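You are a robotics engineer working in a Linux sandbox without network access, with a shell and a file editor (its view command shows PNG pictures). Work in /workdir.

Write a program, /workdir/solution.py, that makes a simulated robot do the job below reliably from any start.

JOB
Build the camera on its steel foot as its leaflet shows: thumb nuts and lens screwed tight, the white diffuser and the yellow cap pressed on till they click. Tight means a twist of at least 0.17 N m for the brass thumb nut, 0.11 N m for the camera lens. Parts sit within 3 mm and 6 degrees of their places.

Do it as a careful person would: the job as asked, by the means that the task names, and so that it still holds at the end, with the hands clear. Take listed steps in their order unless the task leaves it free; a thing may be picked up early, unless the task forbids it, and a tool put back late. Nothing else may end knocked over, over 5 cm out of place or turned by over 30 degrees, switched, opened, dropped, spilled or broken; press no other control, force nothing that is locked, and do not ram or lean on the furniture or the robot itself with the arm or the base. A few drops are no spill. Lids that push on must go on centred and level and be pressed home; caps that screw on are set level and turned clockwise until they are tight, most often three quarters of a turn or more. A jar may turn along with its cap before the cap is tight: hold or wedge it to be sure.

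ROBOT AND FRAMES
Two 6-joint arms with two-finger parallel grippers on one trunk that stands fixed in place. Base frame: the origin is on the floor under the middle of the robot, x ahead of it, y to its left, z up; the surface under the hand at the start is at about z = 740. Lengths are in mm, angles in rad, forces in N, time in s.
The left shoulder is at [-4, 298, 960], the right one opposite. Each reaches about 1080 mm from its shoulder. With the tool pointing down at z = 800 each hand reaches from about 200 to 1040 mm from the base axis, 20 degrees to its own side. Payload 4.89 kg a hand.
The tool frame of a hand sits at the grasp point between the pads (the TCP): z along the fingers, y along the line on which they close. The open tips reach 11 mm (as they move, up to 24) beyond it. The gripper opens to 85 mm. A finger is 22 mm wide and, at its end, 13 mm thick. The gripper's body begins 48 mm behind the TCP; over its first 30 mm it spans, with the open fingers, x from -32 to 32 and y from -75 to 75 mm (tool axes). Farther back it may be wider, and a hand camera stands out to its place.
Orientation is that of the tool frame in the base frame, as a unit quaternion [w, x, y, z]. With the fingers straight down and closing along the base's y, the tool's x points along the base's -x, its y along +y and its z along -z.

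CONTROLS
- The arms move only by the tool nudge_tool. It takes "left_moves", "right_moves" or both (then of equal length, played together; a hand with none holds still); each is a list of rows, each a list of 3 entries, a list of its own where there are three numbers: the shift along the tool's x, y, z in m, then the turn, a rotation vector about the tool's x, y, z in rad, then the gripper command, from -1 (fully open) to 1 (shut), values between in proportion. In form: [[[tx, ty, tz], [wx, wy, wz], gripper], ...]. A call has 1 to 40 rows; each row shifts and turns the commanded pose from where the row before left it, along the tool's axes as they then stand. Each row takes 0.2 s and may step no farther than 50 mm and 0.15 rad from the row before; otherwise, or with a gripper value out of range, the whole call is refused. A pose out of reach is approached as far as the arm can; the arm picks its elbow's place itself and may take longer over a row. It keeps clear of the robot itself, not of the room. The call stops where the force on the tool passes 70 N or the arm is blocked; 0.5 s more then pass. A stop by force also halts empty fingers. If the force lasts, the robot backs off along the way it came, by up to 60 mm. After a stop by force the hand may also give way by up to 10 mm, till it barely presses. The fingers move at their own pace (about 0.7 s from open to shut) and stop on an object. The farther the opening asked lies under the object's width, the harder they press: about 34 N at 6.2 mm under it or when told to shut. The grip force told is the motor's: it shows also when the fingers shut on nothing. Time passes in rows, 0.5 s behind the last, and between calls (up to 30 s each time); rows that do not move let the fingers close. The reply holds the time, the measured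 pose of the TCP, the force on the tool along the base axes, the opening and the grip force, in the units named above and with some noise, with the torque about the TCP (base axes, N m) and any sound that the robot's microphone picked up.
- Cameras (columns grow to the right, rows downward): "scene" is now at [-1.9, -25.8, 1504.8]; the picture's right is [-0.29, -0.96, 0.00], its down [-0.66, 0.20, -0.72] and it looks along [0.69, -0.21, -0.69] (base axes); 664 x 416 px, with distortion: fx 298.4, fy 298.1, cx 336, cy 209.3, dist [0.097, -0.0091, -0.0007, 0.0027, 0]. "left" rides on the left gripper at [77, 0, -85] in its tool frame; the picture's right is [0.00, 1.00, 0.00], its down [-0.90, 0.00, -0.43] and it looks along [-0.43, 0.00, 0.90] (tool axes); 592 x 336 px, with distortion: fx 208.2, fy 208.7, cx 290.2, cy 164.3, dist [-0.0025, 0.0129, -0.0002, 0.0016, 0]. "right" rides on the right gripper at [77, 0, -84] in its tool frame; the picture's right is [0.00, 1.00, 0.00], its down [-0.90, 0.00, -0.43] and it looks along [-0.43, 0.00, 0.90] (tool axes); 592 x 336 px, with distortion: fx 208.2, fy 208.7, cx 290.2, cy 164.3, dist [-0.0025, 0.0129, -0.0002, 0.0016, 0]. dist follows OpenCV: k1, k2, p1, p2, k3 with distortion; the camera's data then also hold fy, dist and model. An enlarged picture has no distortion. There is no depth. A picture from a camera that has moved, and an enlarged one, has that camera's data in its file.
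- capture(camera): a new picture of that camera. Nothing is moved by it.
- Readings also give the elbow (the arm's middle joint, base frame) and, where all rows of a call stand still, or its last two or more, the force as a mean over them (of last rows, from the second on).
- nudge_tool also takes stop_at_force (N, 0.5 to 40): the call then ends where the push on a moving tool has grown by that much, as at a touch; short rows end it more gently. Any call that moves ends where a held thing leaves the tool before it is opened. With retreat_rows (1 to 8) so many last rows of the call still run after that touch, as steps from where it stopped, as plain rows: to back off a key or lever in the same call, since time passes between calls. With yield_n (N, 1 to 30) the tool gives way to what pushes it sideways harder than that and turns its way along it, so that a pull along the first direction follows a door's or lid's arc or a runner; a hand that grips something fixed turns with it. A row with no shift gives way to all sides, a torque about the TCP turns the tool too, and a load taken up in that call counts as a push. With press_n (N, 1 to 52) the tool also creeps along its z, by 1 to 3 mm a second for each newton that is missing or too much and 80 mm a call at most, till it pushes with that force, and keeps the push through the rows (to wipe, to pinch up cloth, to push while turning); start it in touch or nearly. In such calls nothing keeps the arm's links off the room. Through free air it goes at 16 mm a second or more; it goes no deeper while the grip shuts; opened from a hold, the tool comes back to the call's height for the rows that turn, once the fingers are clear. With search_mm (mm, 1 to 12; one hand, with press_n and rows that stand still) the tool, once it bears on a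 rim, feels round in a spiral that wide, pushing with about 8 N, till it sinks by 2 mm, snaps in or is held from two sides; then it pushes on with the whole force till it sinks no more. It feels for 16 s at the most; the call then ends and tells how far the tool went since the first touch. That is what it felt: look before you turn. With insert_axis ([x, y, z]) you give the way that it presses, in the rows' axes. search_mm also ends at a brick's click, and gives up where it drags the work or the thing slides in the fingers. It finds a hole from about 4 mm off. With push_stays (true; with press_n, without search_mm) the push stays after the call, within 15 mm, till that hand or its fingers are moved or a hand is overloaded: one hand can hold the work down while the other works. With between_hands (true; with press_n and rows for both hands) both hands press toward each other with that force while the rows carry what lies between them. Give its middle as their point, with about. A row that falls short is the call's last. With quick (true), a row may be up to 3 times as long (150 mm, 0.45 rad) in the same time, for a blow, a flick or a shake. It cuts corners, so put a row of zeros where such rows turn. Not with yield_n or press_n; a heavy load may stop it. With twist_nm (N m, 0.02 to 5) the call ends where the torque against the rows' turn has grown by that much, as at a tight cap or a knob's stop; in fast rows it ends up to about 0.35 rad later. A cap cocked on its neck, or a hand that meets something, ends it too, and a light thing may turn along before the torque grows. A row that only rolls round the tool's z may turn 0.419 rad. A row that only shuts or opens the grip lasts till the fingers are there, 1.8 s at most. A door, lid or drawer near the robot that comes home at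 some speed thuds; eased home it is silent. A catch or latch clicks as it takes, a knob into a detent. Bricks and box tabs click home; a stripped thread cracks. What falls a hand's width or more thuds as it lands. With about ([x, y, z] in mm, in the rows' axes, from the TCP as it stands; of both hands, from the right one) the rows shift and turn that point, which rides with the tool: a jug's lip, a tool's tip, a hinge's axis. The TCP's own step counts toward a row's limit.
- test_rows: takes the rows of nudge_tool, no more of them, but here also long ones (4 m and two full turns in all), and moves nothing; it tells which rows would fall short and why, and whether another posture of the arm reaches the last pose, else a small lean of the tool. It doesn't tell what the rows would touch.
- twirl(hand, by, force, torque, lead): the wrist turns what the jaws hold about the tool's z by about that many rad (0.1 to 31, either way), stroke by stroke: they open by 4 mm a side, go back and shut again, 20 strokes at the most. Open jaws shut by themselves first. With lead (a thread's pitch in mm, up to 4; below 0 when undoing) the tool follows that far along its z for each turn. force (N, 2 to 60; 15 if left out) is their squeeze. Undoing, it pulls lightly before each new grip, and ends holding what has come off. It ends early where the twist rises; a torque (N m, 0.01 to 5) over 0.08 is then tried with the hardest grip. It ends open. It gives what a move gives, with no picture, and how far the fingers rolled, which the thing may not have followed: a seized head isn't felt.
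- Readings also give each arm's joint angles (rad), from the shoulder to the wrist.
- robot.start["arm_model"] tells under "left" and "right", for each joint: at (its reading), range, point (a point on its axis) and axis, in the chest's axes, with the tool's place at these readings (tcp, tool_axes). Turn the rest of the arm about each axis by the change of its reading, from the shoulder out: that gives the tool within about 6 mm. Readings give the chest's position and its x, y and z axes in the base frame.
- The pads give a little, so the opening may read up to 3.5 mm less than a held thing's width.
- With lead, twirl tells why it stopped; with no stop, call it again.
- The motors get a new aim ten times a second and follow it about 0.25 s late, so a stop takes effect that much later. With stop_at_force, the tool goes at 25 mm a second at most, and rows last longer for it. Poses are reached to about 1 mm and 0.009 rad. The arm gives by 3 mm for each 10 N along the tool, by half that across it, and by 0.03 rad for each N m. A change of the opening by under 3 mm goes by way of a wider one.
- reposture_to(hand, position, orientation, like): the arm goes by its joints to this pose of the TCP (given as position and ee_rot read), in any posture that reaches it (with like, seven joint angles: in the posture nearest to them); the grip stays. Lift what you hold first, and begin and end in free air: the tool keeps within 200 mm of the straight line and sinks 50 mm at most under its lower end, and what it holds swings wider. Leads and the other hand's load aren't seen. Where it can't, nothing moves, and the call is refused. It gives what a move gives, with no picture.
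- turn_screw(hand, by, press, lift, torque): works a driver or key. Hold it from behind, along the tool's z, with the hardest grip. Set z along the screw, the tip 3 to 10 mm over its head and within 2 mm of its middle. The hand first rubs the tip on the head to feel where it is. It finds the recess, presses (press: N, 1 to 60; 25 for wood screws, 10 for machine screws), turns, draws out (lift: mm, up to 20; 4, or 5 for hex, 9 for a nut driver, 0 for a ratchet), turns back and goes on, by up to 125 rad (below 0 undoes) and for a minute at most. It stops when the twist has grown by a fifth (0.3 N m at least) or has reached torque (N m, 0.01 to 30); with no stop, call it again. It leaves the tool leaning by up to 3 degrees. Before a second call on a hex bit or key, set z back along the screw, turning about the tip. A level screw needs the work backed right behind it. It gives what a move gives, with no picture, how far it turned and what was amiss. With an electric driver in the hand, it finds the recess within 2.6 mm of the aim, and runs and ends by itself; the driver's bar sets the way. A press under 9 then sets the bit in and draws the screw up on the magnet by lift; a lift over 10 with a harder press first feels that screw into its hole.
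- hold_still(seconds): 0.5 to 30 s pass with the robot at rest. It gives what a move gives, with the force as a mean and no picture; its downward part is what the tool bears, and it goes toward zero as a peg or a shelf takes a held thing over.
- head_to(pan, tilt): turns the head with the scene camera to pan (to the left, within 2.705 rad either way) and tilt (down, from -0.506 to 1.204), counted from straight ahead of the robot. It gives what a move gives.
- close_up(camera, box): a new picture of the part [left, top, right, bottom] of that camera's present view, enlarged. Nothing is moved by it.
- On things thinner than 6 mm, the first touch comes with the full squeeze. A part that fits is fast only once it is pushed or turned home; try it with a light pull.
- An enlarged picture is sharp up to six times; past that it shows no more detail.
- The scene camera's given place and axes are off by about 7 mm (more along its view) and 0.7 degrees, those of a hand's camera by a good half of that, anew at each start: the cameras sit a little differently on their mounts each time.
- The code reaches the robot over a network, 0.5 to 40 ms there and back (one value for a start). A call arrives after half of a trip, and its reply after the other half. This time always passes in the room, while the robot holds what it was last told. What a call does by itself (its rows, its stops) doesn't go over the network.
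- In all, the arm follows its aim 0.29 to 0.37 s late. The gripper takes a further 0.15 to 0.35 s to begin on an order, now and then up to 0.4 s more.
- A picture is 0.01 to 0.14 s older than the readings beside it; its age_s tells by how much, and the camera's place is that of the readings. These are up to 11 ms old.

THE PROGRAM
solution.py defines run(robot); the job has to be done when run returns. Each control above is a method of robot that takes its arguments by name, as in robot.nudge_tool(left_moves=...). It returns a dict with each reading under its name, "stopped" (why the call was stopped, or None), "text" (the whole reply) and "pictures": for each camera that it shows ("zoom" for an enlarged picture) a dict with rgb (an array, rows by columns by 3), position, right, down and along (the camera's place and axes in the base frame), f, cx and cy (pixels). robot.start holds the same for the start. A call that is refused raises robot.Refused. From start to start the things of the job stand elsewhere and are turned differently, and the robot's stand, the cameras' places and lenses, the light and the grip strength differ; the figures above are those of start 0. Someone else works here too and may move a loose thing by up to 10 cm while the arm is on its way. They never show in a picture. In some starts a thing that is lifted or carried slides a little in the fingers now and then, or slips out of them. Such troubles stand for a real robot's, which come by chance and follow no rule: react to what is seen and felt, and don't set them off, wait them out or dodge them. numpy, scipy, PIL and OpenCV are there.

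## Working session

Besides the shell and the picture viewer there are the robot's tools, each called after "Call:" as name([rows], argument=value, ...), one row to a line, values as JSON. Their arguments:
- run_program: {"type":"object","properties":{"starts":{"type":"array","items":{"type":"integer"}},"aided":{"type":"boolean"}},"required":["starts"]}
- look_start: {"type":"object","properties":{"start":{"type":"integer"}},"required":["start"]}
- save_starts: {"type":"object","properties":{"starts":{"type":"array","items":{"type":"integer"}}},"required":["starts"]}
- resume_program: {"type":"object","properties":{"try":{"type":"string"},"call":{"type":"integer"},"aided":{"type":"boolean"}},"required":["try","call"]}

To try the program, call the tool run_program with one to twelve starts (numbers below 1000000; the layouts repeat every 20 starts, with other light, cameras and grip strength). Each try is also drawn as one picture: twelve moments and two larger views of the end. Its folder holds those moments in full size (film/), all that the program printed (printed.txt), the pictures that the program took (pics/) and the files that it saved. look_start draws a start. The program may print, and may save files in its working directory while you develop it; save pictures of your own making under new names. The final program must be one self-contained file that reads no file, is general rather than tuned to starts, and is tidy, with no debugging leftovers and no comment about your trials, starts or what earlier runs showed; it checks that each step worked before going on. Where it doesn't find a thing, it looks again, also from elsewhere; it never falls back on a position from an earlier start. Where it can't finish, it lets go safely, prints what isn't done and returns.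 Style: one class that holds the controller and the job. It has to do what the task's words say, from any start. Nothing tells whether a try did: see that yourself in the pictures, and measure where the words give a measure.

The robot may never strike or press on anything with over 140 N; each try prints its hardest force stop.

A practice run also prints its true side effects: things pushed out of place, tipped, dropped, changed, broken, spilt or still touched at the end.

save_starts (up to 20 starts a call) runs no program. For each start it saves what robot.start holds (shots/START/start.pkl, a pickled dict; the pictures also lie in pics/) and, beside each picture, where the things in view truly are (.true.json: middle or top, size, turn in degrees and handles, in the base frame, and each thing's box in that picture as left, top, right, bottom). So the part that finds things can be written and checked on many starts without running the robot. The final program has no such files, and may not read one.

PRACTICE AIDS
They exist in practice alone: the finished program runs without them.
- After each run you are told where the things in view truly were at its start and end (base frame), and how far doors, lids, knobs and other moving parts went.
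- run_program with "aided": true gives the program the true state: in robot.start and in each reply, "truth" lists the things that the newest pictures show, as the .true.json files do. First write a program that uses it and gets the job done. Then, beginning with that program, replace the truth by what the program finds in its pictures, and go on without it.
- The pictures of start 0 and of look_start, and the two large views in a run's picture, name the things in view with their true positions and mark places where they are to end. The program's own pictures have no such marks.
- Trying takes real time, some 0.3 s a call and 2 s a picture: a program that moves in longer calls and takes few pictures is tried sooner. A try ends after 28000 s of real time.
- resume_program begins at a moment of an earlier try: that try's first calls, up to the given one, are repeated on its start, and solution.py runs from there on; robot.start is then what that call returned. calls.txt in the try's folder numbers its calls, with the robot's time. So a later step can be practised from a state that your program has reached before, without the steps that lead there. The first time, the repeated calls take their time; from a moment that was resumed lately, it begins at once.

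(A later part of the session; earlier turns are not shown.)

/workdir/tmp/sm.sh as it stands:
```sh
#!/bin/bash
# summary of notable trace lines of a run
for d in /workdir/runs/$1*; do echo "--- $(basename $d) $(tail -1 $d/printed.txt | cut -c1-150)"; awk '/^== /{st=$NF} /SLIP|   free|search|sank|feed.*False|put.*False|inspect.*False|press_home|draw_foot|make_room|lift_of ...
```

```bash
cd /workdir; cat src/b_control.py
```

```text
class CameraBuilder:
    """Drives one arm with its hand camera, and builds the camera with it."""

    def __init__(self, robot):
        self.robot = robot
        self.reading = robot.start
        self.bay = None
        self.items = []
        self.foot = self.load = None
        self.surveyed = False
        self.camera_fix = np.eye(4)
        self.sounds = []
        self.kept_free = []
        self.use_hand('left')

    # ------------------------------------------------------------ the arm

    def use_hand(self, hand):
        self.hand = hand
        self.aim, self.doubt = self.tool, 0.3
        self.opening = FULL_OPENING
        model = self.robot.start['arm_model'][hand]
        joints, left = np.array(model['point']), np.array(model['axis'][1])

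        def in_plane(a, b):
            return np.linalg.norm(np.cross(joints[a] - joints[b], left))

        self.arm = Record(base=joints[0] + self.robot.start['chest position'],
                          offset=(joints[5] - joints[0]) @ left, upper=in_plane(3, 1),
                          fore=in_plane(4, 3), wrist=np.hypot(*(joints[6] - joints[5])[:2]),
                          tool=joints[5, 2] - model['tcp'][2])

    @property
    def tool(self):
        w, x, y, z = self.reading[self.hand + '_ee_rot']
        return pose_at(self.reading[self.hand + '_position'], Rotation.from_quat([x, y, z, w]).as_rotvec())

    @property
    def gap(self):
        """The measured opening of the fingers."""
        return self.reading[self.hand + '_opening']

    @property
    def push(self):
        """The force on the tool."""
        return np.array(self.reading[self.hand + '_force'])

    def send(self, poses, opening=None, **options):
        """Steps the commanded pose through `poses`; returns why the arm stopped, or None."""
        if opening is not None:
            self.opening = float(np.clip(opening, 0, FULL_OPENING))
        rows, length = [], 0.0
        for pose in poses:
            step = between(self.aim, pose)
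            rows.append([(step[:3, 3] / 1000).round(7).tolist(), turn_of(step).round(7).tolist(),
                         1 - 2 * self.opening / FULL_OPENING])
            self.aim, length = pose, length + np.linalg.norm(step[:3, 3])
        for first in range(0, len(rows), 40):
            self.reading = self.robot.nudge_tool(**{self.hand + '_moves': rows[first:first + 40]}, **options)
            self.sounds += re.findall('snap|click|pop', str(self.reading.get('heard')))
            if self.reading['stopped']:
                break
        self.doubt += 0.1 + (0.004 * length) ** 2
        self.track(bool(self.reading['stopped'] or options))
        return self.reading['stopped']

    def track(self, lost):
        """Draws the idea of the commanded pose toward the measured one."""
        error = between(self.aim, self.tool)
        if lost or np.linalg.norm(error[:3, 3]) > 5:
            self.aim, self.doubt = self.tool, 0.3
        else:
            share = self.doubt / (self.doubt + 0.3)
            self.aim = self.aim @ pose_at(share * error[:3, 3], 0.4 * turn_of(error))
            self.doubt *= 1 - share

    def line_to(self, pose, step=35.0):
        way, turn = pose[:3, 3] - self.aim[:3, 3], turn_of(between(self.aim, pose))
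        count = int(max(np.linalg.norm(way) / step, np.linalg.norm(turn) / 0.14)) + 1
        return [pose_at(way * share) @ self.aim @ pose_at(turn=turn * share)
                for share in np.arange(1, count + 1) / count]

    def move(self, pose, step=35.0, **options):
        return self.send(self.line_to(pose, step), **options)

    def rise(self, height, step=20.0, **options):
        return self.move(pose_at([0, 0, height]) @ self.aim, step, **options)

    def lower(self, depth, step, force=6.0):
        """Goes straight down by `depth` or till a touch; tells whether it touched."""
        return bool(self.rise(-depth, step, stop_at_force=force))

    def ease(self):
        """Gives way to what pushes on the hand."""
        for _ in range(3):
            if np.linalg.norm(self.push) > 3:
                self.move(pose_at(self.push * [0.1, 0.1, 0.25]) @ self.aim)

    def set_fingers(self, opening):
        self.send([self.aim], opening)

    def settle(self, pose, within=0.35, tries=6):
        """Goes to a pose and corrects the arm's small misses across the vertical."""
        for _ in range(tries):
            self.move(pose)
            miss = self.tool[:3, 3] - pose[:3, 3]
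            if np.hypot(*miss[:2]) < within and abs(miss[2]) < 2 * within + 0.1 \
                    and np.linalg.norm(turn_of(between(pose, self.tool))) < 0.008:
                break

    def arm_balls(self, stances):
        """Balls that fill the arm at each stance, and how well it reaches there."""
        arm, axes = self.arm, stance_axes(stances)
        third = stances[:, :3] - arm.tool * axes[..., 2]
        x, y = (third - arm.base)[:, :2].T
        bearing = np.arctan2(y, x) - np.arcsin(np.clip(arm.offset / np.hypot(x, y), -1, 1))
        ahead = np.c_[np.cos(bearing), np.sin(bearing), 0 * bearing]
        left = np.cross([0, 0, 1], ahead)
        link = np.cross(axes[..., 2], left)
        link /= np.linalg.norm(link, axis=1, keepdims=True)
        second = third - arm.wrist * link
        first = second - arm.offset * left
        out, up = ((first - arm.base) * ahead).sum(1), first[:, 2] - arm.base[2]
        span = np.hypot(out, up)
        slope = np.arctan2(up, out) + np.arccos(np.clip(
            (arm.upper ** 2 + span ** 2 - arm.fore ** 2) / (2 * arm.upper * span), -1, 1))
        elbow = arm.base + arm.upper * (ahead * np.cos(slope)[:, None] + np.outer(np.sin(slope), [0, 0, 1]))
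        roll = np.arctan2((axes[..., 1] * link).sum(1), -(axes[..., 0] * link).sum(1))
        centres = [third, second, first, elbow] + [first + s * (elbow - first) for s in (0.2, 0.4, 0.6, 0.8)]
        reach = np.minimum.reduce([arm.upper + arm.fore - 5 - span, span - 200, 200 * (2.97 - abs(roll))])
        return np.stack(centres, 1), np.array([68, 68, 75, 92, 52, 52, 52, 60.0]), reach, bearing

    def clearance(self, stances, opening, skip=(), load=None):
        """The least room at each stance between arm, hand and load and all else (or the reach left)."""
        stances = np.atleast_2d(stances)
        balls = gripper_balls(opening)
        bulky = balls[:, 3] > 10
        if load is not None:
            rims = apply(load.pose, skin_of(load.item.part))
            balls = np.vstack([balls, np.c_[rims, np.full(len(rims), 4.0)]])
            bulky = np.r_[bulky, np.zeros(len(rims), bool)]
        centres, radii, reach, _ = self.arm_balls(stances)
        centres = np.concatenate(
            [stances[:, None, :3] + balls[:, :3] @ stance_axes(stances).swapaxes(1, 2), centres], 1)
        bulky, radii = np.r_[bulky, np.ones(len(radii), bool)], np.r_[balls[:, 3], radii]
        local = unapply(self.bay, centres)
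        u, v, z = np.moveaxis(local, -1, 0)
        leaflet = (LEAFLET_U + LEAFLET_SLOPE * z - u) / np.hypot(1, LEAFLET_SLOPE)
        gaps = np.minimum.reduce([WALL_V - v, leaflet, np.where(bulky, z, np.inf)]
                                 + [gap_to(solid, local) for solid in FURNITURE + [UNSEEN] * (not self.surveyed)])
        low = z - radii < 170
        for item in self.items:
            if not among(item, skip) and (load is None or item is not load.item):
                near = low & (np.hypot(*np.moveaxis(centres[..., :2] - item.pose[:2, 3], -1, 0))
                              < item.part.radius + radii + 40)
                points = unapply(item.pose, centres[near])
                gaps[near] = np.minimum.reduce([gaps[near]] + [gap_to(s, points) for s in item.part.solids])
        return np.minimum((gaps - radii).min(1), reach + 10 * (reach > 0))

    def unwound(self, stance):
        """The stance with its heading counted as the wrist can reach it."""
        bearing = self.arm_balls(stance[None])[3][0]
        return np.r_[stance[:3], bearing + wrap(stance[3] - bearing), stance[4]]

    def ways_to(self, start, goal):
        """Corners of ways between two stances, the low and direct ones first."""
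        lowest = min(start[2], goal[2])
        if self.load:
            hull = apply(self.load.pose, hull_points(self.load.item.part.solids))
            leans = np.linspace([0, 0, 0, *start[3:]], [0, 0, 0, *goal[3:]], 5)
            lowest = max(lowest, TABLE + 13 - (stance_axes(leans)[:, 2] @ hull.T).min())
        heights = lowest + np.array([0, 10, 20, 35, 55, 80, 115, 160, 220])
        lifted = []
        for end in (start, goal):
            above = np.array([np.r_[end[:2], max(end[2], height), end[3:]] for height in heights])
            within = np.flatnonzero(self.arm_balls(above)[2] > 0)
            lifted.append(above[np.minimum(range(len(heights)), within[-1] if len(within) else 0)])
        for up, down in zip(*lifted):
            yield [start, up, down, goal]
        hubs = [apply(self.bay, np.array([u, v, 0.0]))[:2] for u, v in ((220, 250), (120, 150), (-60, 120))]
        for (up, down, height), hub in product(zip(*lifted, heights), hubs):
            turns = np.linspace(start[3], goal[3], 11)
            yield [start, up, np.r_[hub, height, turns[5], (start[4] + goal[4]) / 2], down, goal]
            yield [start, up, np.r_[hub, height, turns[1], start[4]], np.r_[hub, height, turns[9], goal[4]], down, goal]
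            yield [start, up, *(np.r_[hub, height, turns[i], 0] for i in (2, 8)), down, goal]

    def route(self, goal):
        """The first clear way to a stance, else the least narrow one; None if all are blocked."""
        ends = np.array([self.unwound(stance_of(self.aim)), self.unwound(goal)])
        opening = self.gap if self.load else self.opening
        rooms = self.clearance(ends, opening, load=self.load)
        best, best_room = None, -4.0
        for corners in self.ways_to(*ends):
            path = stances_along(corners, 12.0, 0.08)
            wanted = np.minimum.reduce([room + 0.3 * np.linalg.norm((path - end) * [1, 1, 0, 100, 100], axis=1) - 1
                                        for room, end in zip(rooms, ends)]).clip(max=10)
            room = (self.clearance(path, opening, load=self.load) - wanted).min()
            if room >= 0:
                return corners
            if room > best_room:
                best, best_room = corners, room
        return best

    def travel(self, goal, opening=None):
        """Goes to a stance along a clear way; tells whether it got there."""
        if opening is not None and opening < self.opening - 1:
            self.set_fingers(opening)
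        corners = self.route(goal)
        if corners is None:
            return False
        path = stances_along(corners, *((20.0, 0.1) if self.load else (36.0, 0.13)))
        stopped = self.send([stance_pose(stance) for stance in path[1:]])
        if opening is not None and opening > self.opening + 1 and not stopped:
            self.set_fingers(opening)
        return not stopped and np.linalg.norm(self.tool[:3, 3] - goal[:3]) < 8

    def draw_back(self):
        """Pulls the hand up and back toward its own shoulder, out of the other's way."""
        out = (self.tool[:3, 3] - self.arm.base)[:2]
        place = self.arm.base[:2] + out * min(1.0, 380 / np.linalg.norm(out))
        self.move(pose_at(np.r_[place, TABLE + 360] - self.tool[:3, 3]) @ self.tool, 45)

    # ------------------------------------------------------------ looking

    def view_of(self, picture):
        """A view from the hand's camera, placed by the tool's reading and the calibration."""
        view = make_view(picture)
        view.tool = self.tool
        view.tool[:3, :3] = view.pose[:3, :3] @ CAMERA_AXES.T
        view.told[:3, 3] = apply(view.tool, CAMERA_PLACE)
        view.pose = view.told @ self.camera_fix
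        view.hand = [(gripper_solids(self.gap), view.tool, 1.0)]
        return view

    def picture(self, points, margin=8.0):
        """An enlarged picture from the hand's camera that takes in the given points."""
        lens = self.robot.start['pictures'][self.hand]
        mount = pose_at(CAMERA_PLACE)
        mount[:3, :3] = CAMERA_AXES
        whole = Record(pose=self.tool @ mount @ self.camera_fix, f=lens['f'],
                       centre=np.array([lens['cx'], lens['cy']]))
        size = np.array(lens['rgb'].shape[1::-1])
        pixels = np.clip(project(whole, points), 0, size)
        border = margin * whole.f / np.linalg.norm(points.mean(0) - whole.pose[:3, 3])
        half = size / 2 * np.clip(((np.ptp(pixels, axis=0) + 2 * border) / size).max(), 1 / 6, 0.9)
        middle = np.clip((pixels.min(0) + pixels.max(0)) / 2, half, size - half)
        window = np.r_[middle - half, middle + half].round().astype(int).tolist()
        return self.view_of(self.robot.close_up(camera=self.hand, box=window)['pictures']['zoom'])

    def look_from(self, point, distance, heading, slant=0.25):
        """Puts the camera where it looks down on a point, as near to the heading as it can."""
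        grid = np.meshgrid(heading + np.linspace(-np.pi, np.pi, 24, endpoint=False),
                           [-0.6, -0.4, -0.2, 0, 0.2, 0.4, 0.6], [1, 1.2, 1.45])
        headings, leans, farther = (g.ravel() for g in grid)
        stances = np.c_[np.zeros((len(leans), 3)), headings, leans]
        sights = CAMERA_PLACE + np.outer(distance * farther, [-np.sin(slant), 0, np.cos(slant)])
        stances[:, :3] = point - np.einsum('nij,nj->ni', stance_axes(stances), sights)
        cost = 0.4 * abs(headings - heading) + 1.5 * abs(leans) + abs(leans + slant) + 2 * farther
        cost[self.clearance(stances, self.gap, load=self.load) < 14] = np.inf
        return any(self.travel(stances[i]) for i in np.argsort(cost)[:4] if cost[i] < np.inf)

    def bodies(self, but=()):
        """The known things that may hide others."""
        return [(item.part.solids, self.held_pose if self.load and item is self.load.item else item.pose, 0.5)
                for item in self.items if not among(item, but)]

    def near_bodies(self, item):
        return [body for body in self.bodies([item]) if np.linalg.norm(body[1][:2, 3] - item.pose[:2, 3]) < 150]

    def find_bay(self):
        """Finds the kit's bay, takes the nearer arm for the job and clears the other away."""
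        pictures, views = self.robot.start['pictures'], []
        for hand in ('left', 'right'):
            self.use_hand(hand)
            views.append(self.view_of(pictures[hand]))
        self.bay = find_tape(views)
        for hand in ('right', 'left'):
            if self.bay is None:
                self.use_hand(hand)
                self.draw_back()
                views.append(self.view_of(self.robot.capture(camera=hand)['pictures'][hand]))
                views.append(make_view(self.robot.capture(camera='scene')['pictures']['scene']))
                self.bay = find_tape(views[:-1]) if find_tape(views[:-1]) is not None else find_tape(views)
        if self.bay is None:
            raise RuntimeError("the kit's place on the bench was not found")
        middle, distances = apply(self.bay, np.array([120.0, 230.0, 0.0])), {}
        for hand in ('left', 'right'):
            self.use_hand(hand)
            distances[hand] = np.linalg.norm(middle - self.arm.base)
        self.use_hand(max(distances, key=distances.get))
        self.draw_back()
        self.use_hand(min(distances, key=distances.get))

    def scan(self, turn):
        """Pictures of the whole bay, each from another side."""
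        for index, (u, v) in enumerate([(80, 30), (300, 30), (300, 215), (300, 395), (90, 395), (90, 215)]):
            point = apply(self.bay, np.array([u, v, 0.0]))
            heading = yaw_of(self.bay) + turn + (-1.6, -0.4, 1.0, 0.3, 1.7, 2.8)[index]
            if self.look_from(point, 300, heading):
                yield self.picture(point + hull_points([tube(150, 0, 0)]), 0)

    def sightings(self, views, part):
        """Places where a part shows in the views, the surest first, as (score, pose)."""
        found = []
        for view in views:
            found += search_foot(view, self.bay, self.bodies(self.of_kind(FOOT))) if part is FOOT \
                else search_part(view, part, self.bay)
        found, places = ranked(found), []
        for score, pose in found:
            if all(np.linalg.norm(pose[:3, 3] - other[:3, 3]) > 12 + part.radius for _, other in places):
                same = [s for s, other in found if np.linalg.norm(pose[:3, 3] - other[:3, 3]) < 16]
                places.append((score + 0.15 * sum(same[1:3]), pose))
        return ranked(place for place in places if place[0] > 0.36)

    def of_kind(self, part):
        return [item for item in self.items if item.part is part]

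    def is_free(self, part, pose, but=None):
        """Whether no other known thing stands at a place."""
        return all(gap_to(item.part.solids[0], unapply(item.pose, pose[:3, 3] + [0, 0, 1])) > 0.4 * part.width
                   for item in self.items if item is not but)

    def take_stock(self, views):
        """Enters the parts that the views show; tells whether all are there."""
        self.items = []
        for parts in (KINDS[1:], KINDS[:1]):
            found = [(score, part, pose) for part in parts for score, pose in self.sightings(views, part)]
            for _, part, pose in ranked(found):
                if len(self.of_kind(part)) < part.count and self.is_free(part, pose):
                    self.items.append(Record(part=part, pose=pose, placed=False, moved=False))
        return len(self.items) == sum(part.count for part in KINDS)

    def calibrate(self, views, reach):
        """Fits the camera's true seat on the hand, along with all parts, to views from many sides."""
        items = [item for item in self.items if item.part is not FOOT]
        pairs = [(view, i) for view in views for i, item in enumerate(items)
                 if in_picture(view, project(view, item.pose[:3, 3]), 0)]
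        seen = {}
        for index, near in enumerate(np.geomspace(reach, 0.7, 12)):
            matrix = np.diag(np.r_[[0.04] * 3, [5e3] * 3, np.tile([0.01, 0.01, 20], len(items))])
            vector = np.zeros(len(matrix))
            vector[:6] = -matrix[:6, :6] @ np.r_[self.camera_fix[:3, 3], turn_of(self.camera_fix)]
            for number, (view, i) in enumerate(pairs):
                item = items[i]
                if index in (0, 6):
                    seen[number] = edges_seen(view, item.part, item.pose, self.near_bodies(item))
                terms = edge_terms(view, item.part, item.pose, near, seen[number])
                if terms and (index < 8 or support(terms) > 0.5):
                    slopes = np.c_[terms.camera, terms.part[:, :2], terms.part[:, 5] * bool(item.part.grips)]
                    where = np.r_[0:6, 6 + 3 * i:9 + 3 * i]
                    weighted = slopes.T * trust(terms, near)
                    matrix[np.ix_(where, where)] += weighted @ slopes
                    vector[where] += weighted @ terms.off
            step = np.linalg.solve(matrix, vector)
            self.camera_fix = self.camera_fix @ pose_at(step[:3], step[3:6])
            for item, (x, y, yaw) in zip(items, step[6:].reshape(-1, 3)):
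                item.pose = item.pose @ pose_at([x, y, 0], [0, 0, yaw])
            for view in views:
                view.pose = view.told @ self.camera_fix

    def roughly_calibrate(self, views):
        """A first fit of the camera's seat, from where the brightly coloured parts show in each view."""
        rows, offsets = [np.zeros((1, 6))], [0.0]
        for part in (PROCESSOR, SENSOR, HOUSING, NUT, FILTER, FOCUS, CAP):
            found = [(view, pose[:3, 3] + [0, 0, part.height / 2])
                     for view in views for score, pose in colour_patches(view, part, self.bay)
                     if score > 0.6 and in_picture(view, project(view, apply(pose, hull_points(part.solids)))).all()]
            while found:
                same = [np.linalg.norm(place - found[0][1]) < 32 for _, place in found]
                slopes, places = [], []
                for view, place in compress(found, same):
                    ray, axes = place - view.pose[:3, 3], view.pose[:3, :3]
                    slopes.append(np.c_[np.eye(2), -ray[:2] / ray[2]] @ np.c_[axes, np.cross(axes.T, ray).T])
                    places.append(place[:2])
                rows.append(np.vstack(np.array(slopes) - np.mean(slopes, axis=0)))
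                offsets.append((np.mean(places, axis=0) - np.array(places)).ravel())
                found = list(compress(found, np.logical_not(same)))
        rows, offsets, step = np.vstack(rows), np.hstack(offsets), np.zeros(6)
        for scale in (8, 3, 1.5):
            weighted = rows.T / (1 + ((rows @ step - offsets) / scale) ** 2)
            step = np.linalg.solve(weighted @ rows + np.diag([0.04] * 3 + [1e4] * 3), weighted @ offsets)
        self.camera_fix = self.camera_fix @ pose_at(step[:3], step[3:])
        for view in views:
            view.pose = view.told @ self.camera_fix

    def survey(self):
        """Finds all parts, and calibrates the hand's camera on them."""
        views = []
        for turn in (0.0, 1.3, -1.3):
            views += self.scan(turn)
            self.roughly_calibrate(views)
            if self.take_stock(views):
                break
        else:
            missing = [part.name for part in KINDS if len(self.of_kind(part)) < part.count]
            raise RuntimeError('not found on the bench: ' + ', '.join(missing))
        self.calibrate(views, 3.0)
        self.surveyed = True
        middle = apply(self.bay, np.array([100.0, 150.0, 0.0]))
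        crisp = [item for item in self.items if item.part in (PROCESSOR, SENSOR, FOCUS, DIFFUSER, CAP, NUT)]
        target = min(crisp, key=lambda item: np.linalg.norm(item.pose[:3, 3] - middle))
        for turn, slant in ((2.1, 0.55), (0.0, 0.2), (-2.1, 0.5)):
            if self.look_from(target.pose[:3, 3], 165, yaw_of(self.bay) + turn, slant):
                views.append(self.picture(apply(target.pose, hull_points(target.part.solids)), 14))
        self.calibrate(views, 1.8)
        bay = find_tape(views)
        if bay is not None and np.linalg.norm(bay[:3, 3] - self.bay[:3, 3]) < 40:
            self.bay = bay
        self.foot = self.of_kind(FOOT)[0]
        self.foot.placed = True
        self.foot.pose, _ = fit_edges(views, FOOT, self.foot.pose, lying_spread(FOOT), 3, self.bodies([self.foot]))
```

```bash
cd /workdir/tmp; ./sm.sh 019; ls ../runs | tail -12
```

```text
--- 019_start60 The camera is built.
0:    free [v22,v23,v24] [ 807.19 -435.22  747.95] tilt 0 share 0.94
1: c98 nudge_tool ]|stopped in row 3 (right hand): it sank and bears again, or is held from two sides; the commanded pose is now the measured one
11: c422 nudge_tool ]|heard: snap|stopped in row 3 (right hand): it sank and bears again, or is held from two sides; the commanded pose is now the mea
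--- 019_start63 Stopped: the thumb nut does not go into its place. Not fitted: thumb nut, thumb nut, colour filter, lens, focus ring, light ring, diffuser, dust cap.
1: c78 nudge_tool |stopped in row 3 (left hand): it sank and bears again, or is held from two sides; the commanded pose is now the measured one
5: c208 inspect(thumb nut@<596.1 457.3 797.2>,step:thumb nut) -> False
--- 019_start64 The camera is built.
0:    free [v16,v17,v18] [666.61 192.6  747.85] tilt 0 share 0.98
3: c140 nudge_tool |stopped in row 3 (left hand): it sank and bears again, or is held from two sides; the commanded pose is now the measured one
--- 019_start66 The camera is built.
10:    free [v83,v84,v85] [735.72 653.13 749.15] tilt 2 share 0.82
--- 019_start67 The camera is built.
2: c104 nudge_tool |stopped in row 3 (right hand): it sank and bears again, or is held from two sides; the commanded pose is now the measured one
11:    free [v89,v90,v91] [ 605.31 -249.14  744.03] tilt 0 share 0.98
--- 019_start69 The camera is built.
2: c89 grip(rec,[743.24 361.78 769.1    0.17   0.  ]) -> False F[-0.2, 1.1, -0.3] gap 25.9
2:    free [v30,v31,v32] [743.24 361.78 749.  ] tilt 0 share 0.00
2:    free [v34,v35,v36] [715.27 420.43 748.59] tilt 0 share 0.96
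--- 019_start75 The camera is built.
3: c123 nudge_tool ]|stopped in row 3 (right hand): it sank and bears again, or is held from two sides; the commanded pose is now the measured one
6: c204 grip(rec,[962.1  -92.7  772.32  -2.62  -0.6 ]) -> False F[-0.5, 0.4, 0.8] gap 38.2
6:    free [v53,v54,v55] [968.61 -88.85 747.47] tilt 1 share 0.90
6: c216 grip(rec,[962.09 -93.01 772.32  -2.62  -0.6 ]) -> False F[-0.2, 0.1, 0.5] gap 38.2
6:    free [v58,v59,v60] [968.63 -88.95 747.67] tilt 1 share 0.88
6: c228 grip(rec,[962.04 -92.83 772.32  -2.62  -0.6 ]) -> False F[-0.1, 0.4, 0.2] gap 38.5
6:    free [v63,v64,v65] [968.64 -88.89 747.33] tilt 1 share 0.92
6: c240 grip(rec,[962.1  -92.5  772.32  -2.62  -0.6 ]) -> False F[0.1, 0.8, 0.4] gap 38.3
6:    free [v68,v69,v70] [968.78 -88.81 747.65] tilt 1 share 0.91
6: c252 grip(rec,[962.27 -92.65 772.32  -2.62  -0.6 ]) -> False F[0.1, -0.5, 0.1] gap 38.6
6:    free [v73,v74,v75] [968.75 -88.96 747.29] tilt 1 share 0.92
6: c264 grip(rec,[962.02 -92.59 772.32  -2.62  -0.6 ]) -> False F[0.0, 0.9, 0.0] gap 38.6
6:    free [v78,v79,v80] [968.46 -89.05 747.76] tilt 1 share 0.93
6: c276 grip(rec,[962.13 -92.62 772.32  -2.62  -0.6 ]) -> False F[0.6, 0.7, -0.1] gap 38.6
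--- 019_start78 The camera is built.
0:    free [v16,v17,v18] [729.38 231.29 747.25] tilt 1 share 0.92
018_start50
018_start52
018_start54
018_start57
019_start60
019_start63
019_start64
019_start66
019_start67
019_start69
019_start75
019_start78
```

```bash
cd /workdir/runs/019_start63; ls; grep -v '^ *File\|^ *[~^]' trace.txt | cut -c1-200 | awk '/^== /{n++} n>=6' | head -90
```

```text
calls.pkl
calls.txt
film
film.png
log.pkl
pics
points.pkl
printed.txt
solution.py
trace.txt
== c160 t292 5
   measure [v48] share 0.93 moved 0.05 -0.07 -0.00 yaw 0.000
c164 measure(thumb nut@<701.2 581.5 740.0>,v48) -> True
c168 grip(rec,[701.3  581.43 770.26  -1.57   0.  ]) -> True F[-0.4, 0.4, 0.4] gap 24.3 held [701.35 581.56   0.  ]
c169 carry([682.88 559.5  786.79  -1.57   0.  ]) -> True F[0.1, -0.1, -0.4] gap 24.3 held [683.11 558.63  15.7 ]
c170 carry([598.34 458.06 850.2   -1.57   0.  ]) -> True F[0.4, -0.5, -1.3] gap 24.3 held [597.1  457.14  79.7 ]
c171 check_load() -> True F[0.4, -0.5, -1.3] gap 24.3 held [597.32 456.8   79.7 ] TRUE [([597.0, 457.0, 827.0], 1)]
   measure_stack [v50] share 0.86 moved -0.06 0.09 -0.00 yaw 0.005
c174 lower(8.50,0.70) -> True F[-0.2, -0.4, 0.2] gap 24.3 held [598.8  457.07  64.7 ] STOP
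c175 check_load() -> True F[-0.2, -0.4, 0.2] gap 24.3 held [598.82 457.08  64.7 ] STOP TRUE [([598.0, 457.0, 812.0], 1)]
c176 nudge_tool 
c180 lower(7.91,0.70,6) -> True F[-2.6, -1.2, 1.2] gap 23.2 held [590.83 450.22  60.81] STOP
c180 feed(step:thumb nut) -> True F[-2.6, -1.2, 1.2] gap 23.2 held [590.83 450.22  60.81] STOP
c180 put(step:thumb nut) -> True
c185 twirl |fingers rolled: 13.998|strokes: 6
c189 twirl |fingers rolled: 13.998|strokes: 6
c193 twirl |fingers rolled: 9.756|strokes: 5|stopped: the twist at the wrist rose to the torque asked for
c198 twist_holds(0.24) -> True F[-5.6, -2.0, 0.6] gap 23.1 T[-0.04, 0.13, 0.33] held [596.09 457.3   57.2 ]
c198 screw(step:thumb nut) -> True
   measure_stack [v52] share 0.27 moved -0.77 -0.36 -0.00 yaw -0.022
   inspect [v53] share 0.33 moved -0.62 -0.19 0.00 yaw 0.000
   measure_stack [v54,v55,v56] share 0.31 moved -0.39 -0.45 -0.00 yaw -0.027
c208 inspect(thumb nut@<596.1 457.3 797.2>,step:thumb nut) -> False
```

```bash
cd /workdir/runs/019_start75; grep -v '^ *File\|^ *[~^]' trace.txt | cut -c1-200 | awk '/^== /{n++} n==7' | head -60;  grep -v '^ *File\|^ *[~^]' trace.txt | cut -c1-200 | awk '/^== /{n++} n==7' | grep 'grip(' 
```

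```text
== c197 t491 6
   measure [v52] share 0.92 moved 0.20 -0.23 0.00 yaw -0.000
c201 measure(thumb nut@<969.3 -88.2 740.0>,v52) -> True
c204 grip(rec,[962.1  -92.7  772.32  -2.62  -0.6 ]) -> False F[-0.5, 0.4, 0.8] gap 38.2
   free [v53,v54,v55] [968.61 -88.85 747.47] tilt 1 share 0.90
c210 examine(thumb nut@<968.7 -88.9 740.0>,[968.71 -88.88 747.  ]) -> True
c210 locate(thumb nut@<968.7 -88.9 740.0>) -> None
   measure [v57] share 0.79 moved 0.04 0.02 0.00 yaw 0.000
c213 measure(thumb nut@<968.7 -89.0 740.0>,v57) -> True
c216 grip(rec,[962.09 -93.01 772.32  -2.62  -0.6 ]) -> False F[-0.2, 0.1, 0.5] gap 38.2
   free [v58,v59,v60] [968.63 -88.95 747.67] tilt 1 share 0.88
c222 examine(thumb nut@<968.7 -89.2 740.0>,[968.71 -89.19 747.  ]) -> True
c222 locate(thumb nut@<968.7 -89.2 740.0>) -> None
   measure [v62] share 0.83 moved 0.17 -0.21 0.00 yaw -0.000
c225 measure(thumb nut@<968.7 -89.1 740.0>,v62) -> True
c228 grip(rec,[962.04 -92.83 772.32  -2.62  -0.6 ]) -> False F[-0.1, 0.4, 0.2] gap 38.5
   free [v63,v64,v65] [968.64 -88.89 747.33] tilt 1 share 0.92
c234 examine(thumb nut@<968.7 -89.0 740.0>,[968.65 -89.02 747.  ]) -> True
c234 locate(thumb nut@<968.7 -89.0 740.0>) -> None
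   measure [v67] share 0.96 moved 0.03 0.06 0.00 yaw 0.000
c237 measure(thumb nut@<968.7 -89.0 740.0>,v67) -> True
c240 grip(rec,[962.1  -92.5  772.32  -2.62  -0.6 ]) -> False F[0.1, 0.8, 0.4] gap 38.3
   free [v68,v69,v70] [968.78 -88.81 747.65] tilt 1 share 0.91
c246 examine(thumb nut@<968.7 -88.7 740.0>,[968.71 -88.67 747.  ]) -> True
c246 locate(thumb nut@<968.7 -88.7 740.0>) -> None
   measure [v72] share 0.77 moved 0.26 -0.20 0.00 yaw -0.000
c249 measure(thumb nut@<968.9 -88.9 740.0>,v72) -> True
c252 grip(rec,[962.27 -92.65 772.32  -2.62  -0.6 ]) -> False F[0.1, -0.5, 0.1] gap 38.6
   free [v73,v74,v75] [968.75 -88.96 747.29] tilt 1 share 0.92
c258 examine(thumb nut@<968.9 -88.8 740.0>,[968.88 -88.83 747.  ]) -> True
c258 locate(thumb nut@<968.9 -88.8 740.0>) -> None
   measure [v77] share 0.92 moved 0.05 -0.03 0.00 yaw -0.000
c261 measure(thumb nut@<968.8 -89.0 740.0>,v77) -> True
c264 grip(rec,[962.02 -92.59 772.32  -2.62  -0.6 ]) -> False F[0.0, 0.9, 0.0] gap 38.6
   free [v78,v79,v80] [968.46 -89.05 747.76] tilt 1 share 0.93
c270 examine(thumb nut@<968.6 -88.8 740.0>,[968.63 -88.78 747.  ]) -> True
c270 locate(thumb nut@<968.6 -88.8 740.0>) -> None
   measure [v82] share 0.94 moved -0.02 0.12 0.00 yaw 0.000
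c273 measure(thumb nut@<968.5 -89.2 740.0>,v82) -> True
c276 grip(rec,[962.13 -92.62 772.32  -2.62  -0.6 ]) -> False F[0.6, 0.7, -0.1] gap 38.6
   free [v83,v84,v85] [968.75 -88.83 747.42] tilt 1 share 0.95
c282 examine(thumb nut@<968.7 -88.8 740.0>,[968.74 -88.8  747.  ]) -> True
c282 locate(thumb nut@<968.7 -88.8 740.0>) -> None
   measure [v87] share 0.96 moved 0.17 -0.19 0.00 yaw -0.000
c285 measure(thumb nut@<968.8 -88.9 740.0>,v87) -> True
c288 grip(rec,[961.88 -93.64 772.32  -2.62  -0.6 ]) -> False F[0.0, 0.3, 0.0] gap 38.2
   free [v88,v89,v90] [968.53 -88.92 747.82] tilt 1 share 0.91
c294 examine(thumb nut@<968.5 -89.8 740.0>,[968.49 -89.82 747.  ]) -> True
c294 locate(thumb nut@<968.5 -89.8 740.0>) -> None
   measure [v92] share 0.95 moved -0.04 -0.08 -0.00 yaw 0.000
c297 measure(thumb nut@<968.6 -89.0 740.0>,v92) -> True
c300 grip(rec,[961.96 -92.71 772.32  -2.61  -0.6 ]) -> False F[-0.2, 0.3, -0.5] gap 38.2
   free [v93,v94,v95] [968.63 -88.85 747.22] tilt 1 share 0.90
c306 examine(thumb nut@<968.5 -88.8 740.0>,[968.54 -88.84 747.  ]) -> True
c306 locate(thumb nut@<968.5 -88.8 740.0>) -> None
   measure [v97] share 0.81 moved -0.06 0.12 0.00 yaw 0.000
c309 measure(thumb nut@<968.7 -88.9 740.0>,v97) -> True
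c312 grip(rec,[962.05 -92.82 772.32  -2.62  -0.6 ]) -> False F[0.0, 0.1, 1.1] gap 38.2
   free [v98,v99,v100] [968.59 -88.74 747.29] tilt 1 share 0.96
c318 examine(thumb nut@<968.7 -89.0 740.0>,[968.66 -89.   747.  ]) -> True
c204 grip(rec,[962.1  -92.7  772.32  -2.62  -0.6 ]) -> False F[-0.5, 0.4, 0.8] gap 38.2
c216 grip(rec,[962.09 -93.01 772.32  -2.62  -0.6 ]) -> False F[-0.2, 0.1, 0.5] gap 38.2
c228 grip(rec,[962.04 -92.83 772.32  -2.62  -0.6 ]) -> False F[-0.1, 0.4, 0.2] gap 38.5
c240 grip(rec,[962.1  -92.5  772.32  -2.62  -0.6 ]) -> False F[0.1, 0.8, 0.4] gap 38.3
c252 grip(rec,[962.27 -92.65 772.32  -2.62  -0.6 ]) -> False F[0.1, -0.5, 0.1] gap 38.6
c264 grip(rec,[962.02 -92.59 772.32  -2.62  -0.6 ]) -> False F[0.0, 0.9, 0.0] gap 38.6
c276 grip(rec,[962.13 -92.62 772.32  -2.62  -0.6 ]) -> False F[0.6, 0.7, -0.1] gap 38.6
c288 grip(rec,[961.88 -93.64 772.32  -2.62  -0.6 ]) -> False F[0.0, 0.3, 0.0] gap 38.2
c300 grip(rec,[961.96 -92.71 772.32  -2.61  -0.6 ]) -> False F[-0.2, 0.3, -0.5] gap 38.2
c312 grip(rec,[962.05 -92.82 772.32  -2.62  -0.6 ]) -> False F[0.0, 0.1, 1.1] gap 38.2
c324 grip(rec,[961.41 -92.29 772.32  -2.62  -0.6 ]) -> False F[0.1, -0.3, -1.4] gap 38.5
c336 grip(rec,[961.96 -92.65 772.32  -2.62  -0.6 ]) -> False F[-0.1, 0.3, 0.0] gap 38.5
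c348 grip(rec,[961.75 -92.41 772.32  -2.62  -0.6 ]) -> False F[1.0, 0.3, 0.0] gap 38.5
c361 grip(rec,[961.83 -92.92 772.32  -2.62  -0.6 ]) -> True F[-0.2, -0.2, -1.0] gap 24.6 held [968.71 -89.59  -0.  ]
c375 grip(rec,[828.69 -54.7  770.26   2.62   0.  ]) -> True F[0.4, -0.4, 0.6] gap 24.6 held [828.64 -55.1   -0.  ]
```

```bash
cd /workdir; sed -n 1,215p src/a_model.py
```

```text
"""Builds the inspection camera on its steel foot, step by step as its leaflet shows.

Lengths are in mm and angles in rad. A pose is a 4 x 4 matrix in the base frame. A stance
is (x, y, z, heading, lean): the tool points down, with its camera behind the heading, and
then leans about the line on which its fingers close.
"""
import re
from contextlib import suppress
from itertools import chain, compress, product
from types import SimpleNamespace as Record

import cv2
import numpy as np
from scipy.ndimage import gaussian_filter1d, maximum_filter
from scipy.spatial.transform import Rotation

TABLE = 740.0
STUD = 37.0
PITCH = 0.8
FULL_OPENING = 85.0
HOVER = 80.0
LEANS = (0.0, -0.15, -0.3, -0.45, -0.6, -0.75, -0.9)
DOWN = np.array([0.0, 0.0, -1.0])
CAMERA_PLACE = np.array([76.8, 0.0, -84.8])
CAMERA_AXES = np.array([[0.0, -0.9027, -0.4303], [1.0, 0.0, 0.0], [0.0, -0.4303, 0.9027]])

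# The kit's bay, measured from the table's edge at the yellow tape: u to the back, v to the left.
BAY_U, BAY_V = (-15.0, 420.0), (-75.0, 495.0)
WALL_V, LEAFLET_U, LEAFLET_SLOPE = 497.0, 415.0, 0.42


def tube(r, z0, z1, bore=0.0, x=0.0, tinted=True):
    return Record(r=r, half=None, bore=bore, z0=z0, z1=z1, x=x, y=0.0, tinted=tinted)


def box(length, width, z0, z1, x=0.0, y=0.0, tinted=True):
    half = np.array([length, width]) / 2
    return Record(r=float(np.hypot(*half)), half=half, bore=0.0, z0=z0, z1=z1, x=x, y=y,
                  tinted=tinted)


def kind(name, tint, solids, width, tip, count=1, marks=(), under=(), grips=(), reversible=False):
    """A part: its solids, the circles (r, z, x) on its top and the outlines on its underside.

    The fingers close on `width`, with their tips `tip` over its underside. `grips` lists
    the tool's headings against the part's long axis; a round part has none.
    """
    height, radius = max(s.z1 for s in solids), max(s.r for s in solids)
    return Record(name=name, tint=tint, solids=solids, width=width, tip=tip, count=count, marks=marks,
                  under=list(under), grips=grips, reversible=reversible, height=height, radius=radius,
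                  size=max(radius, height / 2), middle=np.array([0, 0, height / 2]))


def stud_holes(z):
    return [(3.0, z, -STUD), (3.0, z, STUD)]


ENDWAYS, SQUARE = (0.0, np.pi), (0.0, np.pi / 2, np.pi, -np.pi / 2)
HOLES = [tube(3, 0, 0, x=x) for x in (-STUD, STUD)]
FOOT = kind('steel foot', None, [box(129.8, 89.4, 0, 13.6)]
            + [s for x in (-STUD, STUD) for s in (tube(4.5, 14, 16.8, x=x), tube(2.5, 17, 65.3, x=x))],
            89.4, 0, grips=ENDWAYS)
POST = kind("foot's stud", None, [tube(2.5, 17, 65.3)], 5, 24)
PROCESSOR = kind('processor board', 'red', [box(88, 44, 0, 1.6), box(24, 24, 1.6, 14.6, tinted=False)],
                 24, 4.5, marks=stud_holes(1.6), under=HOLES, grips=SQUARE)
SPACER = kind('spacer', 'brass', [tube(6, 0, 18, bore=3.3)], 12, 5, count=2,
              under=[tube(3.4, 0, 0)], reversible=True)
SENSOR = kind('sensor board', 'green', [box(88, 44, 0, 1.6), box(24, 24, 1.6, 12.8, tinted=False)],
              24, 4, marks=stud_holes(1.6), under=HOLES, grips=SQUARE)
HOUSING = kind('housing', 'blue', [box(102, 56, 0, 43.1), tube(14, 43, 48.6, bore=10.6, tinted=False)],
               56, 20, marks=stud_holes(43), under=[box(96, 50, 0, 0)], grips=ENDWAYS)
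NUT = kind('thumb nut', 'brass', [tube(12.25, 3.5, 14, bore=3.2), tube(7, 0, 3.5)], 24.5, 6.5, count=2,
           under=[tube(3.2, 0, 0)])
FILTER = kind('colour filter', 'teal', [tube(10, 0, 15.2)], 20, 7.5, marks=[(8.1, 15.2, 0)],
              under=[tube(8.2, 0, 0)], reversible=True)
LENS = kind('lens', 'dark', [tube(19, 0, 24), tube(15, 24, 65)], 30, 42, marks=[(11.1, 65.2, 0)],
            under=[tube(14.5, 0, 0)])
FOCUS = kind('focus ring', 'orange', [tube(21, 0, 12, bore=15.5)], 42, 2.5,
             under=[tube(15.6, 0, 0)], reversible=True)
LIGHT = kind('light ring', 'dotted', [tube(29, 0, 15, bore=15.6, tinted=False), tube(26.7, 15, 15.3, bore=22.5),
                                      tube(19.5, 15, 20, bore=15.6, tinted=False)], 58, 3, under=[tube(15.7, 0, 0)])
DIFFUSER = kind('diffuser', 'white', [tube(29, 0, 9, bore=20)], 58, 2, under=[tube(20.1, 0, 0)], reversible=True)
CAP = kind('dust cap', 'yellow', [tube(18.5, 0, 13)], 37, 4, under=[tube(15.4, 0, 0)])
KINDS = (FOOT, PROCESSOR, SPACER, SENSOR, HOUSING, NUT, FILTER, LENS, FOCUS, LIGHT, DIFFUSER, CAP)
LIGHT_BODY = kind('light ring', 'slate', [tube(29, 0, 15, bore=15.6), tube(19.5, 15, 20, bore=15.6)], 58, 3)
ALIKE = ({'brass', 'yellow'}, {'dark', 'dotted', 'slate'})


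def step(part, on, entry, seat, rest=None, x=0.0, torque=0.0, click=False):
    """A step of the leaflet: a part goes down on another.

    Its underside meets the other at the height `entry`, sinks freely to `rest`,
    and is screwed or pressed on to `seat`.
    """
    return Record(part=part, on=on, entry=entry, seat=seat, rest=rest or seat, x=x, torque=torque, click=click)


STEPS = [step(PROCESSOR, FOOT, 65.3, 17),
         step(SPACER, FOOT, 65.3, 18.6, x=-STUD),
         step(SPACER, FOOT, 65.3, 18.6, x=STUD),
         step(SENSOR, FOOT, 65.3, 36.6),
         step(HOUSING, FOOT, 26, 14),
         step(NUT, FOOT, 65.3, 57, rest=62, x=-STUD, torque=0.17),
         step(NUT, FOOT, 65.3, 57, rest=62, x=STUD, torque=0.17),
         step(FILTER, HOUSING, 62.8, 57),
         step(LENS, HOUSING, 62.8, 57, rest=59.6, torque=0.11),
         step(FOCUS, LENS, 122, 81),
         step(LIGHT, LENS, 122, 93),
         step(DIFFUSER, LIGHT, 113, 108, rest=109, click=True),
         step(CAP, LENS, 122, 116.3, rest=117.5, click=True)]
# Beside the bay: a wiring panel, its leads, and a window sill. UNSEEN fills it till it is surveyed.
FURNITURE = [box(300, 600, 0, 135, x=418, y=-390), box(300, 600, 0, 15, x=150, y=-385),
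             box(900, 110, 280, 380, x=-560, y=WALL_V)]
UNSEEN = box(450, 600, 0, 80, x=205, y=210)
HUES = {'red': (0, 8), 'orange': (19, 7), 'brass': (41, 9), 'yellow': (46, 9),
        'green': (136, 14), 'teal': (182, 11), 'blue': (214, 11)}
SHADES = {'dark': (0.7, 0.5), 'slate': (0.95, 0.75), 'white': (1.06, 1.22)}


# ---------------------------------------------------------------- geometry

def among(thing, things):
    return any(thing is other for other in things)


def ranked(results):
    """Results that begin with their score, the best first."""
    return sorted(results, key=lambda result: -result[0])


def best_of(results):
    return ranked(results)[0]


def pose_at(position=(0, 0, 0), turn=(0, 0, 0)):
    pose = np.eye(4)
    pose[:3, :3] = Rotation.from_rotvec(turn).as_matrix()
    pose[:3, 3] = position
    return pose


def apply(pose, points):
    return points @ pose[:3, :3].T + pose[:3, 3]


def unapply(pose, points):
    return (points - pose[:3, 3]) @ pose[:3, :3]


def between(a, b):
    """Pose b as seen from pose a."""
    return np.linalg.solve(a, b)


def turn_of(pose):
    return Rotation.from_matrix(pose[:3, :3]).as_rotvec()


def yaw_of(pose):
    return float(np.arctan2(pose[1, 0], pose[0, 0]))


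def tilt_of(pose):
    return float(np.arccos(np.clip(pose[2, 2], -1, 1)))


def upright(pose):
    return pose_at(pose[:3, 3], [0, 0, yaw_of(pose)])


def middle_of(item):
    return apply(item.pose, item.part.middle)


def on_its_base(item):
    """Whether a part stands upright on the table."""
    return tilt_of(item.pose) < 0.05 and item.pose[2, 3] < TABLE + 2


def wrap(angle):
    return (angle + np.pi) % (2 * np.pi) - np.pi


def stance_axes(stances):
    heading, lean = stances[..., 3], stances[..., 4]
    ahead = np.stack([np.cos(heading), np.sin(heading), 0 * heading], -1)
    side = np.stack([-np.sin(heading), np.cos(heading), 0 * heading], -1)
    along = ahead * np.sin(lean)[..., None] - np.cos(lean)[..., None] * [0, 0, 1]
    return np.stack([np.cross(side, along), side, along], -1)


def stance_pose(stance):
    pose = pose_at(stance[:3])
    pose[:3, :3] = stance_axes(np.asarray(stance, float))
    return pose


def stance_of(pose):
    heading = np.arctan2(-pose[0, 1], pose[1, 1])
    lean = np.arctan2(pose[:2, 2] @ [np.cos(heading), np.sin(heading)], -pose[2, 2])
    return np.r_[pose[:3, 3], heading, lean]


def stances_along(corners, step, turn):
    """Stances along straight legs, with a pause at each corner."""
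    path = [corners[0]]
    for a, b in zip(corners, corners[1:]):
        count = np.ceil(max(np.linalg.norm((b - a)[:3]) / step, np.linalg.norm((b - a)[3:]) / turn))
        if np.linalg.norm((b - a) * [1, 1, 1, 100, 100]) > 1e-6:
            path += list(np.linspace(a, b, int(count) + 1)[0 if len(path) > 1 else 1:])
    return np.array(path if len(path) > 1 else corners[:2])


def tip_depth(opening):
    """How far the fingertips reach beyond the TCP: they advance as the fingers close."""
```

```bash
cd /workdir/tmp; cat cl.py; python3 cl.py 019_start63 172 186 | cut -c1-260
```

```text
import sys,pickle,glob,numpy as np
d=sorted(glob.glob('/workdir/runs/*'+sys.argv[1]+'*'))[-1];C=pickle.load(open(d+'/calls.pkl','rb'))
for n,name,k,r in C:
    if int(sys.argv[2])<=n<=int(sys.argv[3]):
        if name=='close_up': print(n,name);continue
        h='left' if 'left_moves' in k or k.get('hand')=='left' else 'right';m=k.get(h+'_moves')
        print(n,'t%.1f'%r['time_s'],name[:5],{a:b for a,b in k.items() if 'moves' not in a and a!='insert_axis'},m and (len(m),np.round(np.array(m[0][0])*1000,1).tolist(),round(m[0][2],2)),r[h+'_position'],r[h+'_force'],r[h+'_opening'],r[h+'_grip_force'],r.get('heard') or '',(r.get('stopped') or '')[:int(sys.argv[4]) if len(sys.argv)>4 else 130])
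172 close_up
173 t311.0 nudge {} (1, [0.7, 0.7, 11.8], 1.0) [598.2, 458.2, 838.8] [0.2, -0.4, -0.7] 24.3 39.7  
174 t313.1 nudge {'stop_at_force': 6.0} (13, [-0.0, -0.0, 0.7], 1.0) [598.4, 457.7, 835.6] [-0.2, -0.4, 0.2] 24.3 40.0  stopped in row 8 (left hand): the force on the tool changed by as much as was asked; the commanded pose now lies on the row's line
175 close_up
176 t326.3 nudge {'press_n': 9, 'search_mm': 3.5} (3, [0.0, 0.0, -0.0], 1.0) [590.5, 451.1, 831.7] [-4.0, -2.7, 1.3] 23.2 39.7  
177 t327.1 nudge {} (1, [-0.3, -0.4, -0.3], 1.0) [590.5, 451.1, 831.7] [-4.9, -2.5, 1.5] 23.2 39.8  
178 t327.9 nudge {} (1, [-0.2, -0.5, -0.4], 1.0) [590.5, 451.1, 831.8] [-2.0, -1.8, -2.1] 23.2 39.8  
179 t328.8 nudge {} (1, [-0.2, -0.2, 0.5], 1.0) [590.5, 451.1, 831.8] [-2.6, -1.1, -1.3] 23.2 39.8  
180 t330.4 nudge {'stop_at_force': 6} (12, [0.0, -0.0, 0.7], 1.0) [590.5, 451.1, 831.7] [-2.6, -1.2, 1.2] 23.2 40.3  stopped in row 5 (left hand): the force on the tool changed by as much as was asked; the commanded pose now lies on the row's line
181 t332.2 nudge {} (1, [-0.0, 0.0, -0.0], 0.21) [591.8, 450.8, 831.7] [0.5, 0.0, -0.3] 33.0 0.0  
182 t333.0 nudge {} (1, [6.7, 7.2, -0.6], 0.21) [597.3, 457.0, 831.7] [-5.4, -2.9, 0.9] 33.7 2.5  
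183 t333.9 nudge {} (1, [0.3, 0.5, -0.3], 0.21) [597.4, 457.4, 831.8] [-5.5, -3.1, -1.7] 33.7 3.0  
184 t334.7 nudge {} (1, [0.1, 0.4, -0.2], 0.21) [597.4, 457.4, 831.9] [-4.9, -1.6, -1.5] 33.7 2.0  
185 t396.3 twirl {'hand': 'left', 'by': 14.0, 'force': 15, 'torque': 0.25, 'lead': 0.8} None [591.9, 447.6, 830.5] [0.3, -0.3, 0.6] 35.1 0.1  
186 t397.2 nudge {} (1, [-7.8, 9.1, 0.1], 0.17) [598.3, 455.7, 830.8] [-2.3, -8.3, 0.3] 36.6 3.9  
```

```bash
cd /workdir/tmp; python3 cl.py 019_start75 198 205 | cut -c1-300; python3 cl.py 019_start75 355 362 | cut -c1-300; sed -n 202,206p ../runs/019_start75/calls.txt | cut -c1-400
```

```text
198 t496.0 nudge {} (16, [-4.4, 10.5, 0.3], 0.21) [963.8, -93.0, 847.0] [-0.5, -0.3, 0.3] 33.6 0.0  
199 t497.3 nudge {} (1, [-0.0, 0.0, 0.0], 0.09) [963.8, -93.0, 847.0] [-0.4, -0.7, -0.9] 38.2 0.0  
200 close_up
201 close_up
202 t501.5 nudge {'stop_at_force': 8} (5, [-6.9, -0.1, 9.6], 0.09) [960.8, -91.8, 789.3] [2.6, 0.7, 2.2] 38.2 0.2  
203 t502.7 nudge {'stop_at_force': 5} (6, [-1.5, 0.2, 2.4], 0.09) [961.5, -91.7, 787.5] [-0.4, -0.2, -0.4] 38.2 0.0  stopped in row 3 (right hand): the force on the tool changed by as much as was asked; the commanded pose now lies on the row's lin
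204 t504.4 nudge {} (5, [6.8, 0.5, -9.7], 0.09) [963.5, -94.4, 848.2] [-0.5, 0.4, 0.8] 38.2 0.1  
205 t505.8 nudge {} (3, [-11.6, 4.0, -5.5], 0.09) [935.8, -122.9, 840.3] [-0.2, 0.4, -0.6] 38.2 0.1  
355 t869.7 nudge {} (31, [11.5, 1.7, -2.3], 0.09) [962.9, -91.9, 845.3] [-0.2, -0.1, -0.4] 38.5 0.1  
356 close_up
357 close_up
358 t873.5 nudge {'stop_at_force': 8} (5, [-6.7, 0.1, 9.3], 0.09) [961.5, -94.6, 788.3] [-0.2, -0.1, -0.2] 38.5 0.0  
359 t875.4 nudge {'stop_at_force': 5} (6, [-1.3, -0.2, 2.3], 0.09) [961.6, -92.1, 772.1] [-0.9, 0.6, 1.0] 37.9 0.1  
360 t876.3 nudge {} (1, [-0.1, 0.8, -0.3], 0.09) [962.0, -93.3, 772.3] [-0.5, 0.5, 0.9] 37.9 0.0  
361 t877.6 nudge {} (1, [0.0, -0.0, 0.0], 1.0) [962.0, -93.5, 772.4] [-0.2, -0.2, -1.0] 24.6 41.6  
362 t887.9 nudge {} (40, [9.6, 0.0, -14.0], 1.0) [552.9, -152.8, 840.0] [-0.3, 1.3, 0.0] 24.6 41.4  
202 501.5 s nudge_tool
203 502.7 s nudge_tool
204 504.4 s nudge_tool
205 505.8 s nudge_tool
206 505.9 s close_up
```

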